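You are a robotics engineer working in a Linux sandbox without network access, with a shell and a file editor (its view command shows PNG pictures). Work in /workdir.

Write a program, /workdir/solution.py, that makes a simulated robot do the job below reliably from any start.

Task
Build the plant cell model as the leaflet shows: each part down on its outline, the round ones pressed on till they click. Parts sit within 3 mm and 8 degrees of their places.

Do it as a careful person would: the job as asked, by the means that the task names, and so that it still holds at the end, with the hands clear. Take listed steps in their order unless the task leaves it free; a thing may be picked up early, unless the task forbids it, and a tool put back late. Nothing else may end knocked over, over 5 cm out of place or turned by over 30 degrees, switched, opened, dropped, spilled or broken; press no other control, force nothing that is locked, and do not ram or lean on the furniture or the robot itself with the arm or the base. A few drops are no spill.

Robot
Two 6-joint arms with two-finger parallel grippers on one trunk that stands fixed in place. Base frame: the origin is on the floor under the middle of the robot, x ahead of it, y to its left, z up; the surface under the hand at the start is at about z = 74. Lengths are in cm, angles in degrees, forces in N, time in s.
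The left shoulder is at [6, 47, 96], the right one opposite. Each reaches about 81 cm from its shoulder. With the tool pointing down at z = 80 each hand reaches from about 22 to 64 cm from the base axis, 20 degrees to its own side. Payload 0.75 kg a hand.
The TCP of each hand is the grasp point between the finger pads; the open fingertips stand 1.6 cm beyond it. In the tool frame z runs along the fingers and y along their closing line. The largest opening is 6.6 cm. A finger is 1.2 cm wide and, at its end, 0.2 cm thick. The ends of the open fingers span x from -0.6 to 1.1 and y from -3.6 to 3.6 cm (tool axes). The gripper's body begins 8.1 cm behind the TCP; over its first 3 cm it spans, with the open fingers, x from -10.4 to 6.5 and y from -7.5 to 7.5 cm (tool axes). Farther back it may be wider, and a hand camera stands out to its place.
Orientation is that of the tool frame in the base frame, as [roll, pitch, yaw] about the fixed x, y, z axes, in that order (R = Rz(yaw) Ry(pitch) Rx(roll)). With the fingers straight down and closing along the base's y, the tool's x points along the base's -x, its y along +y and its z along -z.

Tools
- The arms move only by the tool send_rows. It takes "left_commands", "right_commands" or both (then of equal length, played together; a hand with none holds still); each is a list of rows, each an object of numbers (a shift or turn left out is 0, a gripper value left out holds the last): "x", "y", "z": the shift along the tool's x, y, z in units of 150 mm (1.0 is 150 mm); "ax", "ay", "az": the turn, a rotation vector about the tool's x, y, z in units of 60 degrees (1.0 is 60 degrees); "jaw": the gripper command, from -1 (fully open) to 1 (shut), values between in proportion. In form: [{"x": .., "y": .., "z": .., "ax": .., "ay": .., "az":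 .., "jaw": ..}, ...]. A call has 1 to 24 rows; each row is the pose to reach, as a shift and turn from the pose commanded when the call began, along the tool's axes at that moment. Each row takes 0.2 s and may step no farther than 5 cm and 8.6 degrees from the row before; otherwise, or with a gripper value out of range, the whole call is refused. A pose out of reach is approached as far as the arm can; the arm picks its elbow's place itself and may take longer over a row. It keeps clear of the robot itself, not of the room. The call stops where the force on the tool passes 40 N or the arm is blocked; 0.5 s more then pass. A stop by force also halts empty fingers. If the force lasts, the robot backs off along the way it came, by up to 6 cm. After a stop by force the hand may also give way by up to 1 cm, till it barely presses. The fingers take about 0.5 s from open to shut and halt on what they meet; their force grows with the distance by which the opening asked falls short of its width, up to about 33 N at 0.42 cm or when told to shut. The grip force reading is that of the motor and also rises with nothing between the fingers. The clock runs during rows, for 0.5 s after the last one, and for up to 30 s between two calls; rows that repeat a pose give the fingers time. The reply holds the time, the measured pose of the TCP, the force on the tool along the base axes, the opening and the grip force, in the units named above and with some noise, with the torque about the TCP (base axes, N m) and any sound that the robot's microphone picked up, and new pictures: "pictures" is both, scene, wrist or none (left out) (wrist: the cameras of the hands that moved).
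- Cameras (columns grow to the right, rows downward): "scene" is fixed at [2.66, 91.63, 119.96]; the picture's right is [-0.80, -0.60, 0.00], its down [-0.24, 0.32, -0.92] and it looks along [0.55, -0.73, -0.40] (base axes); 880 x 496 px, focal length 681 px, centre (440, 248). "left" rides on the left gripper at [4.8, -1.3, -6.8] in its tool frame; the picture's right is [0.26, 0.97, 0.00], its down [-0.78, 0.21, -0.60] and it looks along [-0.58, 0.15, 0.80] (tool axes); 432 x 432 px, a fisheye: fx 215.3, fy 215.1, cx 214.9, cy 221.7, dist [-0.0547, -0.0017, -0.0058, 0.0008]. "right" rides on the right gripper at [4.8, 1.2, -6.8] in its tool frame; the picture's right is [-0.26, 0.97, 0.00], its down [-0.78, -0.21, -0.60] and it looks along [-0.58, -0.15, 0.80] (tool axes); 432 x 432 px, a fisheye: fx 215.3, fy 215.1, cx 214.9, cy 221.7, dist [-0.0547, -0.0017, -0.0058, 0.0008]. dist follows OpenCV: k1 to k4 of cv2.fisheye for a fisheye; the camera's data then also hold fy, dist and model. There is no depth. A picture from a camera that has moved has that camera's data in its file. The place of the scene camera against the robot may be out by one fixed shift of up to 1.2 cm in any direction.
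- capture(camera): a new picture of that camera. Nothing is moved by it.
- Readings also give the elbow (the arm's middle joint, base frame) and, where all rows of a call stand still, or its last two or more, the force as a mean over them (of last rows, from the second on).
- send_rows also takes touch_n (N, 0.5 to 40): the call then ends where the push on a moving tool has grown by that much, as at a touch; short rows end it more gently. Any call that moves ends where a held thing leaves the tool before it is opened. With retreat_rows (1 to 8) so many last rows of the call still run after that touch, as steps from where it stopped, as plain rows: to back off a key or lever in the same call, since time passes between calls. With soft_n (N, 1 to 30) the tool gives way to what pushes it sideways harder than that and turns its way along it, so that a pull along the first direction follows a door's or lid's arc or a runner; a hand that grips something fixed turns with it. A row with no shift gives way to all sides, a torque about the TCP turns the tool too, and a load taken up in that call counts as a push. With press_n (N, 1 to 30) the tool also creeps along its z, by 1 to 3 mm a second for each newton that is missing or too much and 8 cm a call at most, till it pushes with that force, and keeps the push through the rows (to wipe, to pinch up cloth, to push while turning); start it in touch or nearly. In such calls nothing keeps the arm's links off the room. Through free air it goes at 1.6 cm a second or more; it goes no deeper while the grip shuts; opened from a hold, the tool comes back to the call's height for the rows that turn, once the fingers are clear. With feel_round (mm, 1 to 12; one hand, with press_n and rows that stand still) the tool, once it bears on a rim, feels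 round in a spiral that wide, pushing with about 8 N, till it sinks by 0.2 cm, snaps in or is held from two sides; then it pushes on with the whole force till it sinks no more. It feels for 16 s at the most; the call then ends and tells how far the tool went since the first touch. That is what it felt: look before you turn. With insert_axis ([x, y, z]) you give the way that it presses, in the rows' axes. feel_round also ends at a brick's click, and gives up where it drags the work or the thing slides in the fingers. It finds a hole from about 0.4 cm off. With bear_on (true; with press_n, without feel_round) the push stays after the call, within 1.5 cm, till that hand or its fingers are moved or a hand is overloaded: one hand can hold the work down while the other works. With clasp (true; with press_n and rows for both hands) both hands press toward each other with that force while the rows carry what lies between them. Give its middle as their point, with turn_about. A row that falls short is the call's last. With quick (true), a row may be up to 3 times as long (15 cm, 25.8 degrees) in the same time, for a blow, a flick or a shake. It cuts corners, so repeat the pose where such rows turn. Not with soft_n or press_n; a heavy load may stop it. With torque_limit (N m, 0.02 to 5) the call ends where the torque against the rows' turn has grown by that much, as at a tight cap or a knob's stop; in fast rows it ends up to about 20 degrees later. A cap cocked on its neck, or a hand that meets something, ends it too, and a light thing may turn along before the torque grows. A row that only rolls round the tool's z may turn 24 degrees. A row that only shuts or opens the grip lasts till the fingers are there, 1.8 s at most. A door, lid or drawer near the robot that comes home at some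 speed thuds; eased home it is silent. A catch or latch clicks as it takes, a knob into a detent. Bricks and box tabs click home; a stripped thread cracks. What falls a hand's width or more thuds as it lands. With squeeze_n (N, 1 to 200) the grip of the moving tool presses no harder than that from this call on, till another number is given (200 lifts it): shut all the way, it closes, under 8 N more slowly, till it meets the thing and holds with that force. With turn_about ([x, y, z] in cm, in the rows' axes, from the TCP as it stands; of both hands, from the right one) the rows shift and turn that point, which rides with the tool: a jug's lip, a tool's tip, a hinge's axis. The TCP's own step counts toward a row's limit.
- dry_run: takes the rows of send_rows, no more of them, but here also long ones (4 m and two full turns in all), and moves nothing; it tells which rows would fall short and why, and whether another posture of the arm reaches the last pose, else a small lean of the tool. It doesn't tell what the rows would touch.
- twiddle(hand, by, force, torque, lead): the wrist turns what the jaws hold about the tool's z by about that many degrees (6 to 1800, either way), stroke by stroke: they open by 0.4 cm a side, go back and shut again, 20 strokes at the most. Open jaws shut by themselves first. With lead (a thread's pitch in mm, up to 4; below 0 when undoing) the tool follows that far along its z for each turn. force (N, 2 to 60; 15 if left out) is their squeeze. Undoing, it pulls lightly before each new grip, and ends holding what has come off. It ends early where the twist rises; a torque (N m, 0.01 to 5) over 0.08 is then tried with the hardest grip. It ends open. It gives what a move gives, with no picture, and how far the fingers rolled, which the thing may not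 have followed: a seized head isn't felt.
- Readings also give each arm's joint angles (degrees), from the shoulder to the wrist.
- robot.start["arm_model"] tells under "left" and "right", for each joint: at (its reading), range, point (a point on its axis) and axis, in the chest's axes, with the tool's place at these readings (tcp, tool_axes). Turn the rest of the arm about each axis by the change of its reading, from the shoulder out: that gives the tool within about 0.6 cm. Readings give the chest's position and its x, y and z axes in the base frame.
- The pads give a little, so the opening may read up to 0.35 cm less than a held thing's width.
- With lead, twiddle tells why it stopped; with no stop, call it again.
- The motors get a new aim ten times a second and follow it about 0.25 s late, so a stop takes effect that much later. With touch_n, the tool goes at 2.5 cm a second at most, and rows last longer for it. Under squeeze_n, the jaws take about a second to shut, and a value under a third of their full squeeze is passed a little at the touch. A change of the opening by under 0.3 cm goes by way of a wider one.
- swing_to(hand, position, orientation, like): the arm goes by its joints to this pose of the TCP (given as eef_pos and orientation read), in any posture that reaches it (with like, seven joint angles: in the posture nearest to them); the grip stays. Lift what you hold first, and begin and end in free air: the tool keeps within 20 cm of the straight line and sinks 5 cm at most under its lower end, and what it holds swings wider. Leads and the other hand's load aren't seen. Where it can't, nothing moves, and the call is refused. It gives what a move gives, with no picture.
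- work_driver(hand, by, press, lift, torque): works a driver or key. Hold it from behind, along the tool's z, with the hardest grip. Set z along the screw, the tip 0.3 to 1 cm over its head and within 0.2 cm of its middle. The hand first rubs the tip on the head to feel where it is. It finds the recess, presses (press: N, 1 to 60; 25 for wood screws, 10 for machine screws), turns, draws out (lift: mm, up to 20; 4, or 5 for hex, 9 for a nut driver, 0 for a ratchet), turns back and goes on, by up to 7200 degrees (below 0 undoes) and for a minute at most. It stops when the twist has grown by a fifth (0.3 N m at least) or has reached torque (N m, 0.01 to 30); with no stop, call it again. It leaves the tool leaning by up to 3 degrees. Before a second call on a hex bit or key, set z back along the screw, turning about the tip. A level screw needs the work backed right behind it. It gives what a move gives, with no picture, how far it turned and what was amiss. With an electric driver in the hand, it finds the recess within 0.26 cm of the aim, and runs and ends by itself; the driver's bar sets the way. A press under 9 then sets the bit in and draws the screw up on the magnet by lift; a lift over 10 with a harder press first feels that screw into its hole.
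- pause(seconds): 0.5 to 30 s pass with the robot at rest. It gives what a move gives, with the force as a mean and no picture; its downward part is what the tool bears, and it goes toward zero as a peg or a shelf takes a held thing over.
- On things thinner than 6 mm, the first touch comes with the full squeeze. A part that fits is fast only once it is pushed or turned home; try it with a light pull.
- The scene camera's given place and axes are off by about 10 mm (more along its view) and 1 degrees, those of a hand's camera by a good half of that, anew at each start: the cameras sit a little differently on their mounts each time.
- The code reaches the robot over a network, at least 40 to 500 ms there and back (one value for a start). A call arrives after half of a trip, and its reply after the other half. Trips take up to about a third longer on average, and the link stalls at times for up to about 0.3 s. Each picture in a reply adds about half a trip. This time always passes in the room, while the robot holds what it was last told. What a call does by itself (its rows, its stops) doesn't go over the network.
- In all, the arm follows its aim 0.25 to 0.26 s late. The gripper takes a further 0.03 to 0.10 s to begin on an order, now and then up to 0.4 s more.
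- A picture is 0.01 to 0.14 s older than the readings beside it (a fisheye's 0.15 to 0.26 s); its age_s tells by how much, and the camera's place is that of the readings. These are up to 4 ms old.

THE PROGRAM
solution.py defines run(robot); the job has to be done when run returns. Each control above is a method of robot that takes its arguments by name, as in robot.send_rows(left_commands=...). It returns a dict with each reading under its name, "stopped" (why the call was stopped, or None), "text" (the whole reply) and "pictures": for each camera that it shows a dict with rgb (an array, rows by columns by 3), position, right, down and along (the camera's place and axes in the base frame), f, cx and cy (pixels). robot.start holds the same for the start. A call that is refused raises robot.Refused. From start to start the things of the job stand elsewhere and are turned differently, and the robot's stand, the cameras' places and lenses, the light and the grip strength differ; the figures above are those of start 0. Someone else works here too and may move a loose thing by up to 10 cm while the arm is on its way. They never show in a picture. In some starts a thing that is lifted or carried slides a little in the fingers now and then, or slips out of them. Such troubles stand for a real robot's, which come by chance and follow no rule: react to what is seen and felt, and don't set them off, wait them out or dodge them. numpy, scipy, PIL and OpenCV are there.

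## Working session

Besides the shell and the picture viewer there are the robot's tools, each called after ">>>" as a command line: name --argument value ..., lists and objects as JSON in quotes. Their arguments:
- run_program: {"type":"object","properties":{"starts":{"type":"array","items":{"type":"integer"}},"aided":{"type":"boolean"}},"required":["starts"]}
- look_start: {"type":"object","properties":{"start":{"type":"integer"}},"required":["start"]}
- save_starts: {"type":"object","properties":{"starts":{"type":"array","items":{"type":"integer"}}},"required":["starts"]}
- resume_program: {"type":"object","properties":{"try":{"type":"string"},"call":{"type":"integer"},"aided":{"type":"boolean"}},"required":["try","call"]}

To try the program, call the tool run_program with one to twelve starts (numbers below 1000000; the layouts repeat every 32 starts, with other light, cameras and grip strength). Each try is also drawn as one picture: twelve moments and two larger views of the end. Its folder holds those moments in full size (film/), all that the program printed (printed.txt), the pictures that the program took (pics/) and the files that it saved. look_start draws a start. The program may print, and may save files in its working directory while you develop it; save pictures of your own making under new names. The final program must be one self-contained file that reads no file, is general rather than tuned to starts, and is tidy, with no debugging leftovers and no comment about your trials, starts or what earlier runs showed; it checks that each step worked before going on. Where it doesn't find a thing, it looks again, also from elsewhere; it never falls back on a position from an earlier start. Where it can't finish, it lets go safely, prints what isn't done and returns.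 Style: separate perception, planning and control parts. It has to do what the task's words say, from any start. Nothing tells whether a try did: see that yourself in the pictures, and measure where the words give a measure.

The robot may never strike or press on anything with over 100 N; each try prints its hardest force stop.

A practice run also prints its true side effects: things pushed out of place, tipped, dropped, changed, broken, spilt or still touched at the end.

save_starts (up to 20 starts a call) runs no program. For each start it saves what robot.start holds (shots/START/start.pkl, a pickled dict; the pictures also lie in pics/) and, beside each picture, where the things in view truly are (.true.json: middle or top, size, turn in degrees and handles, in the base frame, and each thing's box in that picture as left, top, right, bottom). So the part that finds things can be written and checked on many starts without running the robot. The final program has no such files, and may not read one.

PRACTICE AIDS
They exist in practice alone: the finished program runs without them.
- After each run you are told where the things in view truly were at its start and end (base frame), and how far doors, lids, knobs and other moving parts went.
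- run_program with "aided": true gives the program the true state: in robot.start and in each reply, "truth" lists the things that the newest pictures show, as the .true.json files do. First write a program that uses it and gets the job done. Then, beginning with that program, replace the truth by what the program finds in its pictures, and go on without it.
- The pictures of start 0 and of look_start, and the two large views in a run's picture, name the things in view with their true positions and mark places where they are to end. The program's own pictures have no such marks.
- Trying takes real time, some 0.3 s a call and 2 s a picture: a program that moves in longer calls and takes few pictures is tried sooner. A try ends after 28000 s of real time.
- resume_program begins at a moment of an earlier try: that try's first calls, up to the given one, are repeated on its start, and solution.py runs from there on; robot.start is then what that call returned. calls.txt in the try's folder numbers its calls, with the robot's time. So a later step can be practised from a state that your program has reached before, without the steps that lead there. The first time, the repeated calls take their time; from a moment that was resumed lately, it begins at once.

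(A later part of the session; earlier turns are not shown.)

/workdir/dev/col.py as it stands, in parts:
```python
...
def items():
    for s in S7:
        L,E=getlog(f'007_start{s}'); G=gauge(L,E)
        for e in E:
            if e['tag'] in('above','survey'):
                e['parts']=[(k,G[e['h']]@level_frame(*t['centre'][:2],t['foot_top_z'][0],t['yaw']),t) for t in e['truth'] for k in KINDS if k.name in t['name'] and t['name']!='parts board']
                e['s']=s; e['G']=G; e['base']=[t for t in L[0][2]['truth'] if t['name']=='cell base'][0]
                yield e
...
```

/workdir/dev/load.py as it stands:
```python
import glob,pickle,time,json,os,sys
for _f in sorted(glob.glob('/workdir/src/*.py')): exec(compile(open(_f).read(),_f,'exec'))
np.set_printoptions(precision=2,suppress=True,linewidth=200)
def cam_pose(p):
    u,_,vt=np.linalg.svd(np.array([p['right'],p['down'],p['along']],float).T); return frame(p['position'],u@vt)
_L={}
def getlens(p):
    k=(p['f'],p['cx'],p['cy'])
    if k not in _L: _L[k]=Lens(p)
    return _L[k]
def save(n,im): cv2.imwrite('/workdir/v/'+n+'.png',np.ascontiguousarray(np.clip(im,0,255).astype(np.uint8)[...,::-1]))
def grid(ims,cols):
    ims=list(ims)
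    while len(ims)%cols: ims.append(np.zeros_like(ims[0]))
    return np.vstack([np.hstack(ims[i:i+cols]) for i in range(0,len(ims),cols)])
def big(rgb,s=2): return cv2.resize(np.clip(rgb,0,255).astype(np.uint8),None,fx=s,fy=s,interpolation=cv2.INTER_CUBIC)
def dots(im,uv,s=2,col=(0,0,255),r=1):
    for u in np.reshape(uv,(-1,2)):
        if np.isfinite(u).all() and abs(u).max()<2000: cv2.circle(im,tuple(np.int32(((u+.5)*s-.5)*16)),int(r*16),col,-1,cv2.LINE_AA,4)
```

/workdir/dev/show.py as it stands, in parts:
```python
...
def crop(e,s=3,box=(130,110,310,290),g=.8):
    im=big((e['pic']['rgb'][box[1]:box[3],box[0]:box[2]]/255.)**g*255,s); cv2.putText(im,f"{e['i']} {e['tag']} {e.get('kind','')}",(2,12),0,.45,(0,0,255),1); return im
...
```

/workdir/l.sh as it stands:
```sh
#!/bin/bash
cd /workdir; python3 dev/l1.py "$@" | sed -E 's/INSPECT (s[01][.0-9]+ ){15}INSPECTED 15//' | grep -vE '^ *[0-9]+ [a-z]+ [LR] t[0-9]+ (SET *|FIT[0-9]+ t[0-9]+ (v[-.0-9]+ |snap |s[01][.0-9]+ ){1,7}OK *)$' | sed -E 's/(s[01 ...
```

>>> run_program --starts '[16,17,18,19,20,21,133,143]'

```text
start 16: the program ran to its end; ended at 896 s after 505 calls; force stops 0; side effects: none; picture: runs/020_start16/film.png
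truly, at the start (base frame, cm): cell base middle [44.9, -4.8, 75.3], turned -174.0 degrees; blue vacuole middle [57.0, -41.5, 75.9], turned -5.0 degrees; green chloroplast middle [23.1, -39.3, 74.9], turned 97.0 degrees; green chloroplast middle [70.3, 19.8, 74.9], turned -46.0 degrees; green chloroplast middle [42.8, -22.1, 74.9], turned -76.0 degrees; orange mitochondrion middle [47.5, 14.6, 75.5], turned 49.0 degrees; orange mitochondrion middle [43.9, -32.4, 75.5], turned 173.0 degrees; orange mitochondrion middle [41.7, 28.7, 75.5], turned 123.0 degrees; pink golgi body middle [26.5, -28.1, 74.9], turned -146.0 degrees; teal reticulum middle [70.5, 30.0, 74.9], turned 41.0 degrees; yellow reticulum middle [32.6, 28.0, 74.9], turned -40.0 degrees; purple nucleus middle [55.7, 21.0, 76.0], turned 149.0 degrees; red vesicle middle [41.1, 16.1, 75.5], turned 39.0 degrees; red vesicle middle [63.7, -23.9, 74.9], turned -45.0 degrees; white starch grain middle [35.6, -46.7, 75.0], turned -37.0 degrees; black nucleolus middle [48.2, 24.7, 75.4], turned 158.0 degrees
truly, at the end (base frame, cm): cell base middle [40.3, -5.2, 75.3], turned -175.0 degrees; blue vacuole middle [37.1, -5.3, 77.3], turned 5.0 degrees; green chloroplast middle [33.1, -12.4, 76.9], turned 171.0 degrees; green chloroplast middle [29.0, -6.2, 76.9], turned -85.0 degrees; green chloroplast middle [45.1, -12.2, 76.9], turned -167.0 degrees; orange mitochondrion middle [50.9, -11.4, 76.9], turned 36.0 degrees; orange mitochondrion middle [39.1, -11.6, 76.9], turned -155.0 degrees; orange mitochondrion middle [32.5, 1.0, 76.9], turned 173.0 degrees; pink golgi body middle [38.9, 1.4, 76.9], turned 15.0 degrees; teal reticulum middle [48.7, -0.8, 76.9], turned -3.0 degrees; yellow reticulum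 middle [46.2, 3.1, 76.9], turned -174.0 degrees; purple nucleus middle [49.0, -6.2, 77.5], turned -160.0 degrees; red vesicle middle [28.8, -0.6, 76.9], turned -15.0 degrees; red vesicle middle [43.3, -0.7, 76.9], turned -13.0 degrees; white starch grain middle [44.2, -8.4, 77.0], turned 74.0 degrees; black nucleolus middle [49.0, -6.2, 79.1], turned 173.0 degrees

start 17: the program ran to its end; ended at 998 s after 499 calls; force stops 0; side effects: none; picture: runs/020_start17/film.png
truly, at the start (base frame, cm): cell base middle [52.7, -15.5, 75.3], turned -88.0 degrees; blue vacuole middle [36.3, -51.7, 75.3], turned -94.0 degrees; green chloroplast middle [53.7, -61.9, 74.9], turned 177.0 degrees; green chloroplast middle [27.8, -2.0, 74.9], turned 50.0 degrees; green chloroplast middle [55.0, -53.9, 75.5], turned 23.0 degrees; orange mitochondrion middle [68.8, 14.5, 74.9], turned 65.0 degrees; orange mitochondrion middle [35.1, -34.8, 74.9], turned 73.0 degrees; orange mitochondrion middle [34.9, 7.5, 74.9], turned 70.0 degrees; pink golgi body middle [63.0, -61.9, 74.9], turned -24.0 degrees; teal reticulum middle [52.1, 5.1, 75.5], turned 7.0 degrees; yellow reticulum middle [27.9, 10.6, 74.9], turned -169.0 degrees; purple nucleus middle [49.4, 12.5, 76.0], turned 43.0 degrees; red vesicle middle [34.7, 12.2, 74.9], turned 140.0 degrees; red vesicle middle [43.4, -62.4, 74.9], turned -54.0 degrees; white starch grain middle [43.5, -34.6, 75.0], turned 80.0 degrees; black nucleolus middle [43.6, 20.5, 75.4], turned 5.0 degrees
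truly, at the end (base frame, cm): cell base middle [37.3, -15.5, 75.3], turned -88.0 degrees; blue vacuole middle [37.4, -18.7, 77.3], turned 93.0 degrees; green chloroplast middle [44.2, -23.1, 76.9], turned 77.0 degrees; green chloroplast middle [37.7, -26.8, 76.9], turned 2.0 degrees; green chloroplast middle [44.6, -11.0, 76.9], turned 100.0 degrees; orange mitochondrion middle [44.1, -5.3, 76.9], turned -58.0 degrees; orange mitochondrion middle [30.7, -22.9, 76.9], turned 80.0 degrees; orange mitochondrion middle [43.7, -17.1, 76.9], turned -68.0 degrees; pink golgi body middle [30.7, -16.5, 76.9], turned 101.0 degrees; teal reticulum middle [33.4, -6.9, 76.9], turned -96.0 degrees; yellow reticulum middle [29.4, -9.2, 76.9], turned -88.0 degrees; purple nucleus middle [38.8, -6.9, 77.5], turned 21.0 degrees; red vesicle middle [32.9, -12.3, 76.9], turned 33.0 degrees; red vesicle middle [32.2, -26.7, 76.9], turned 38.0 degrees; white starch grain middle [40.7, -11.8, 77.0], turned 143.0 degrees; black nucleolus middle [38.8, -6.9, 79.1], turned 62.0 degrees

start 18: the program ran to its end; ended at 1056 s after 500 calls; force stops 0; side effects: none; picture: runs/020_start18/film.png
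truly, at the start (base frame, cm): cell base middle [51.0, -2.0, 75.3], turned -90.0 degrees; blue vacuole middle [57.0, -36.5, 75.9], turned -5.0 degrees; green chloroplast middle [60.7, -19.6, 74.9], turned 179.0 degrees; green chloroplast middle [70.0, 28.7, 74.9], turned 27.0 degrees; green chloroplast middle [30.5, -21.4, 74.9], turned 60.0 degrees; orange mitochondrion middle [46.9, 34.0, 75.5], turned -134.0 degrees; orange mitochondrion middle [48.8, -31.3, 75.5], turned 57.0 degrees; orange mitochondrion middle [64.8, 15.1, 74.9], turned 1.0 degrees; pink golgi body middle [34.0, -2.3, 74.9], turned -86.0 degrees; teal reticulum middle [32.6, 28.3, 74.9], turned 92.0 degrees; yellow reticulum middle [45.9, 28.3, 75.5], turned 39.0 degrees; purple nucleus middle [43.8, 45.2, 75.4], turned 156.0 degrees; red vesicle middle [58.2, 28.4, 75.5], turned 98.0 degrees; red vesicle middle [34.7, -45.2, 74.9], turned -35.0 degrees; white starch grain middle [58.6, -26.9, 75.6], turned -68.0 degrees; black nucleolus middle [48.6, 20.2, 75.4], turned 69.0 degrees
truly, at the end (base frame, cm): cell base middle [36.9, -2.3, 75.3], turned -91.0 degrees; blue vacuole middle [36.8, -5.5, 77.3], turned 89.0 degrees; green chloroplast middle [36.7, -13.6, 76.9], turned 179.0 degrees; green chloroplast middle [44.5, 1.8, 76.9], turned -83.0 degrees; green chloroplast middle [43.4, -10.2, 76.9], turned 74.0 degrees; orange mitochondrion middle [44.2, 7.6, 76.9], turned -61.0 degrees; orange mitochondrion middle [30.0, -9.4, 76.9], turned 77.0 degrees; orange mitochondrion middle [43.3, -4.2, 76.9], turned -71.0 degrees; pink golgi body middle [30.3, -3.0, 76.9], turned 99.0 degrees; teal reticulum middle [33.4, 6.5, 76.9], turned 81.0 degrees; yellow reticulum middle [29.3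, 4.4, 76.9], turned -91.0 degrees; purple nucleus middle [38.8, 6.3, 77.5], turned -174.0 degrees; red vesicle middle [32.7, 1.2, 76.9], turned -87.0 degrees; red vesicle middle [31.2, -13.2, 76.9], turned -81.0 degrees; white starch grain middle [40.5, 1.2, 77.0], turned -44.0 degrees; black nucleolus middle [38.8, 6.3, 79.1], turned -48.0 degrees

start 19: the program ran to its end; ended at 861 s after 477 calls; force stops 0; side effects: none; picture: runs/020_start19/film.png
truly, at the start (base frame, cm): cell base middle [52.1, -6.6, 75.3], turned -87.0 degrees; blue vacuole middle [59.9, -39.6, 75.9], turned -46.0 degrees; green chloroplast middle [63.4, -51.1, 74.9], turned -159.0 degrees; green chloroplast middle [71.1, 22.3, 74.9], turned 47.0 degrees; green chloroplast middle [29.0, -38.4, 74.9], turned -62.0 degrees; orange mitochondrion middle [33.0, 17.8, 74.9], turned -147.0 degrees; orange mitochondrion middle [33.8, -31.0, 74.9], turned -24.0 degrees; orange mitochondrion middle [47.5, 35.4, 74.9], turned 0.0 degrees; pink golgi body middle [44.1, -40.9, 75.5], turned -161.0 degrees; teal reticulum middle [73.6, 34.4, 74.9], turned 120.0 degrees; yellow reticulum middle [47.6, 21.7, 75.5], turned 93.0 degrees; purple nucleus middle [60.1, 14.9, 76.0], turned 158.0 degrees; red vesicle middle [41.1, 13.9, 75.5], turned 41.0 degrees; red vesicle middle [55.4, -28.9, 75.5], turned 115.0 degrees; white starch grain middle [36.1, -6.7, 75.0], turned -70.0 degrees; black nucleolus middle [31.6, -9.2, 74.8], turned 12.0 degrees
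truly, at the end (base frame, cm): cell base middle [37.2, -6.7, 75.3], turned -88.0 degrees; blue vacuole middle [37.4, -9.8, 77.3], turned -88.0 degrees; green chloroplast middle [44.1, -14.2, 76.9], turned -103.0 degrees; green chloroplast middle [44.5, -2.2, 76.9], turned -80.0 degrees; green chloroplast middle [37.6, -17.9, 76.9], turned 3.0 degrees; orange mitochondrion middle [43.7, -8.2, 76.9], turned -68.0 degrees; orange mitochondrion middle [30.7, -14.1, 76.9], turned 81.0 degrees; orange mitochondrion middle [44.0, 3.6, 76.9], turned -58.0 degrees; pink golgi body middle [30.7, -7.7, 76.9], turned -77.0 degrees; teal reticulum middle [33.3, 2.0, 76.9], turned -96.0 degrees; yellow reticulum middle [29.3, -0.4, 76.9], turned 93.0 degrees; purple nucleus middle [38.7, 2.0, 77.5], turned 131.0 degrees; red vesicle middle [32.9, -3.4, 76.9], turned 120.0 degrees; red vesicle middle [32.1, -17.9, 76.9], turned 102.0 degrees; white starch grain middle [40.7, -2.9, 77.0], turned 124.0 degrees; black nucleolus middle [38.7, 2.0, 79.1], turned 29.0 degrees

start 20: the program ran to its end; ended at 1000 s after 546 calls; force stops 0; side effects: none; picture: runs/020_start20/film.png
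truly, at the start (base frame, cm): cell base middle [52.7, 4.2, 75.3], turned -96.0 degrees; blue vacuole middle [56.1, -27.9, 75.9], turned 158.0 degrees; green chloroplast middle [34.7, -27.3, 74.9], turned 178.0 degrees; green chloroplast middle [32.1, -3.5, 74.9], turned 136.0 degrees; green chloroplast middle [55.2, -18.4, 75.5], turned -124.0 degrees; orange mitochondrion middle [33.5, 18.0, 74.9], turned -31.0 degrees; orange mitochondrion middle [42.9, -26.3, 75.5], turned -80.0 degrees; orange mitochondrion middle [61.5, 34.8, 75.5], turned -91.0 degrees; pink golgi body middle [48.7, -18.0, 75.5], turned 13.0 degrees; teal reticulum middle [23.0, 28.8, 74.9], turned -160.0 degrees; yellow reticulum middle [75.2, 31.0, 74.9], turned -30.0 degrees; purple nucleus middle [59.6, 26.5, 76.0], turned -45.0 degrees; red vesicle middle [28.8, 37.5, 74.9], turned 31.0 degrees; red vesicle middle [63.3, -39.9, 74.9], turned 63.0 degrees; white starch grain middle [31.1, -18.1, 75.0], turned 38.0 degrees; black nucleolus middle [54.3, 33.5, 75.4], turned 58.0 degrees
truly, at the end (base frame, cm): cell base middle [37.7, 4.7, 75.3], turned -96.0 degrees; blue vacuole middle [37.4, 1.6, 77.3], turned -96.0 degrees; green chloroplast middle [36.6, -6.5, 76.9], turned 174.0 degrees; green chloroplast middle [45.6, 8.1, 76.9], turned 92.0 degrees; green chloroplast middle [43.5, -3.7, 76.9], turned -111.0 degrees; orange mitochondrion middle [45.9, 13.9, 76.9], turned -66.0 degrees; orange mitochondrion middle [30.2, -1.7, 76.9], turned -107.0 degrees; orange mitochondrion middle [43.9, 2.3, 76.9], turned -76.0 degrees; pink golgi body middle [31.1, 4.6, 76.9], turned 94.0 degrees; teal reticulum middle [35.0, 13.8, 76.9], turned 76.0 degrees; yellow reticulum middle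 [30.7, 12.0, 76.9], turned 84.0 degrees; purple nucleus middle [40.4, 13.1, 77.5], turned -20.0 degrees; red vesicle middle [33.9, 8.5, 76.9], turned -8.0 degrees; red vesicle middle [31.1, -5.7, 76.9], turned 102.0 degrees; white starch grain middle [41.6, 7.9, 77.0], turned -43.0 degrees; black nucleolus middle [40.4, 13.1, 79.1], turned 141.0 degrees

start 21: the program ran to its end; ended at 964 s after 477 calls; force stops 0; side effects: none; picture: runs/020_start21/film.png
truly, at the start (base frame, cm): cell base middle [52.0, -6.1, 75.3], turned -91.0 degrees; blue vacuole middle [52.5, -40.5, 75.9], turned -108.0 degrees; green chloroplast middle [31.4, -26.8, 74.9], turned 45.0 degrees; green chloroplast middle [36.5, 6.1, 74.9], turned 49.0 degrees; green chloroplast middle [56.1, -27.7, 75.5], turned -180.0 degrees; orange mitochondrion middle [41.6, 29.4, 75.5], turned 39.0 degrees; orange mitochondrion middle [49.6, -31.8, 75.5], turned 94.0 degrees; orange mitochondrion middle [30.4, 25.8, 74.9], turned 100.0 degrees; pink golgi body middle [35.2, -39.2, 74.9], turned -82.0 degrees; teal reticulum middle [37.5, 38.9, 74.9], turned 165.0 degrees; yellow reticulum middle [60.1, 18.3, 75.5], turned 169.0 degrees; purple nucleus middle [33.4, 13.2, 75.4], turned -7.0 degrees; red vesicle middle [51.8, 16.2, 75.5], turned 78.0 degrees; red vesicle middle [30.8, -6.3, 74.9], turned 167.0 degrees; white starch grain middle [35.7, -16.2, 75.0], turned -57.0 degrees; black nucleolus middle [35.4, 1.1, 74.8], turned 163.0 degrees
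truly, at the end (base frame, cm): cell base middle [37.5, -7.7, 75.3], turned -92.0 degrees; blue vacuole middle [37.3, -10.9, 77.3], turned -92.0 degrees; green chloroplast middle [45.2, -3.8, 76.9], turned -84.0 degrees; green chloroplast middle [37.1, -19.0, 76.9], turned -2.0 degrees; green chloroplast middle [43.8, -15.8, 76.9], turned -107.0 degrees; orange mitochondrion middle [30.4, -14.7, 76.9], turned 76.0 degrees; orange mitochondrion middle [43.8, -9.8, 76.9], turned -72.0 degrees; orange mitochondrion middle [45.1, 1.9, 76.9], turned -63.0 degrees; pink golgi body middle [31.0, -8.2, 76.9], turned -82.0 degrees; teal reticulum middle [34.3, 1.2, 76.9], turned 80.0 degrees; yellow reticulum middle [30.1, -0.9, 76.9], turned 88.0 degrees; purple nucleus middle [39.7, 0.8, 77.5], turned -9.0 degrees; red vesicle middle [33.5, -4.2, 76.9], turned 55.0 degrees; red vesicle middle [31.6, -18.5, 76.9], turned 38.0 degrees; white starch grain middle [41.3, -4.3, 77.0], turned 105.0 degrees; black nucleolus middle [39.7, 0.8, 79.1], turned -75.0 degrees

start 133: the program ran to its end; ended at 988 s after 502 calls; force stops 0; side effects: none; picture: runs/020_start133/film.png
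truly, at the start (base frame, cm): cell base middle [45.2, 7.1, 75.3], turned -175.0 degrees; blue vacuole middle [53.0, -32.7, 75.9], turned 159.0 degrees; green chloroplast middle [34.0, -17.4, 74.9], turned -5.0 degrees; green chloroplast middle [42.6, 25.0, 75.5], turned 102.0 degrees; green chloroplast middle [60.4, -23.8, 75.5], turned 109.0 degrees; orange mitochondrion middle [34.7, 32.4, 74.9], turned 130.0 degrees; orange mitochondrion middle [34.7, -33.6, 74.9], turned -133.0 degrees; orange mitochondrion middle [68.7, 35.1, 74.9], turned -52.0 degrees; pink golgi body middle [35.1, -40.7, 74.9], turned 155.0 degrees; teal reticulum middle [37.2, 49.4, 74.9], turned 134.0 degrees; yellow reticulum middle [46.8, 25.9, 75.5], turned -102.0 degrees; purple nucleus middle [45.9, 39.7, 76.0], turned -101.0 degrees; red vesicle middle [64.0, 19.5, 74.9], turned 124.0 degrees; red vesicle middle [63.6, -12.0, 74.9], turned 8.0 degrees; white starch grain middle [63.4, -41.4, 75.0], turned -136.0 degrees; black nucleolus middle [47.4, 33.5, 75.4], turned -123.0 degrees
truly, at the end (base frame, cm): cell base middle [39.9, 6.4, 75.3], turned -176.0 degrees; blue vacuole middle [36.8, 6.3, 77.3], turned 4.0 degrees; green chloroplast middle [32.6, -0.7, 76.9], turned 169.0 degrees; green chloroplast middle [28.7, 5.7, 76.9], turned 94.0 degrees; green chloroplast middle [44.7, -0.7, 76.9], turned 12.0 degrees; orange mitochondrion middle [32.3, 12.7, 76.9], turned 172.0 degrees; orange mitochondrion middle [50.4, 0.0, 76.9], turned 34.0 degrees; orange mitochondrion middle [38.6, -0.1, 76.9], turned 24.0 degrees; pink golgi body middle [38.7, 12.9, 76.9], turned -166.0 degrees; teal reticulum middle [48.5, 10.6, 76.9], turned 176.0 degrees; yellow reticulum middle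 [46.0, 14.5, 76.9], turned -176.0 degrees; purple nucleus middle [48.6, 5.2, 77.5], turned -141.0 degrees; red vesicle middle [43.1, 10.9, 76.9], turned 113.0 degrees; red vesicle middle [28.6, 11.2, 76.9], turned 57.0 degrees; white starch grain middle [43.8, 3.1, 77.0], turned -59.0 degrees; black nucleolus middle [48.6, 5.2, 79.1], turned -148.0 degrees

start 143: the program ran to its end; ended at 984 s after 548 calls; force stops 0; side effects: none; picture: runs/020_start143/film.png
truly, at the start (base frame, cm): cell base middle [52.8, 4.0, 75.3], turned -92.0 degrees; blue vacuole middle [31.1, -29.1, 75.3], turned -121.0 degrees; green chloroplast middle [43.1, -18.0, 75.5], turned -165.0 degrees; green chloroplast middle [31.0, 12.8, 74.9], turned -7.0 degrees; green chloroplast middle [31.1, -16.6, 74.9], turned 73.0 degrees; orange mitochondrion middle [36.4, 19.8, 74.9], turned -100.0 degrees; orange mitochondrion middle [65.5, -31.0, 74.9], turned -83.0 degrees; orange mitochondrion middle [48.4, 31.6, 75.5], turned 74.0 degrees; pink golgi body middle [59.1, -39.9, 74.9], turned 89.0 degrees; teal reticulum middle [28.6, 36.4, 74.9], turned 9.0 degrees; yellow reticulum middle [25.4, 25.2, 74.9], turned 161.0 degrees; purple nucleus middle [74.2, 34.9, 75.4], turned -66.0 degrees; red vesicle middle [52.8, 37.6, 75.5], turned -14.0 degrees; red vesicle middle [62.9, -38.4, 74.9], turned -112.0 degrees; white starch grain middle [37.1, -13.0, 75.0], turned 172.0 degrees; black nucleolus middle [37.2, 5.5, 74.8], turned -176.0 degrees
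truly, at the end (base frame, cm): cell base middle [37.8, 4.5, 75.3], turned -91.0 degrees; blue vacuole middle [37.9, 1.4, 77.3], turned 89.0 degrees; green chloroplast middle [44.2, -3.4, 76.9], turned -106.0 degrees; green chloroplast middle [45.4, 8.5, 76.9], turned -83.0 degrees; green chloroplast middle [37.6, -6.7, 76.9], turned -1.0 degrees; orange mitochondrion middle [45.2, 14.4, 76.9], turned -61.0 degrees; orange mitochondrion middle [30.9, -2.5, 76.9], turned -103.0 degrees; orange mitochondrion middle [44.2, 2.6, 76.9], turned -71.0 degrees; pink golgi body middle [31.2, 3.9, 76.9], turned -81.0 degrees; teal reticulum middle [34.4, 13.4, 76.9], turned -99.0 degrees; yellow reticulum middle [30.3, 11.3, 76.9], turned 89.0 degrees; purple nucleus middle [39.8, 13.1, 77.5], turned 161.0 degrees; red vesicle middle [33.7, 8.0, 76.9], turned -60.0 degrees; red vesicle middle [32.1, -6.3, 76.9], turned 141.0 degrees; white starch grain middle [41.5, 8.1, 77.0], turned -40.0 degrees; black nucleolus middle [39.8, 13.1, 79.1], turned 34.0 degrees
```

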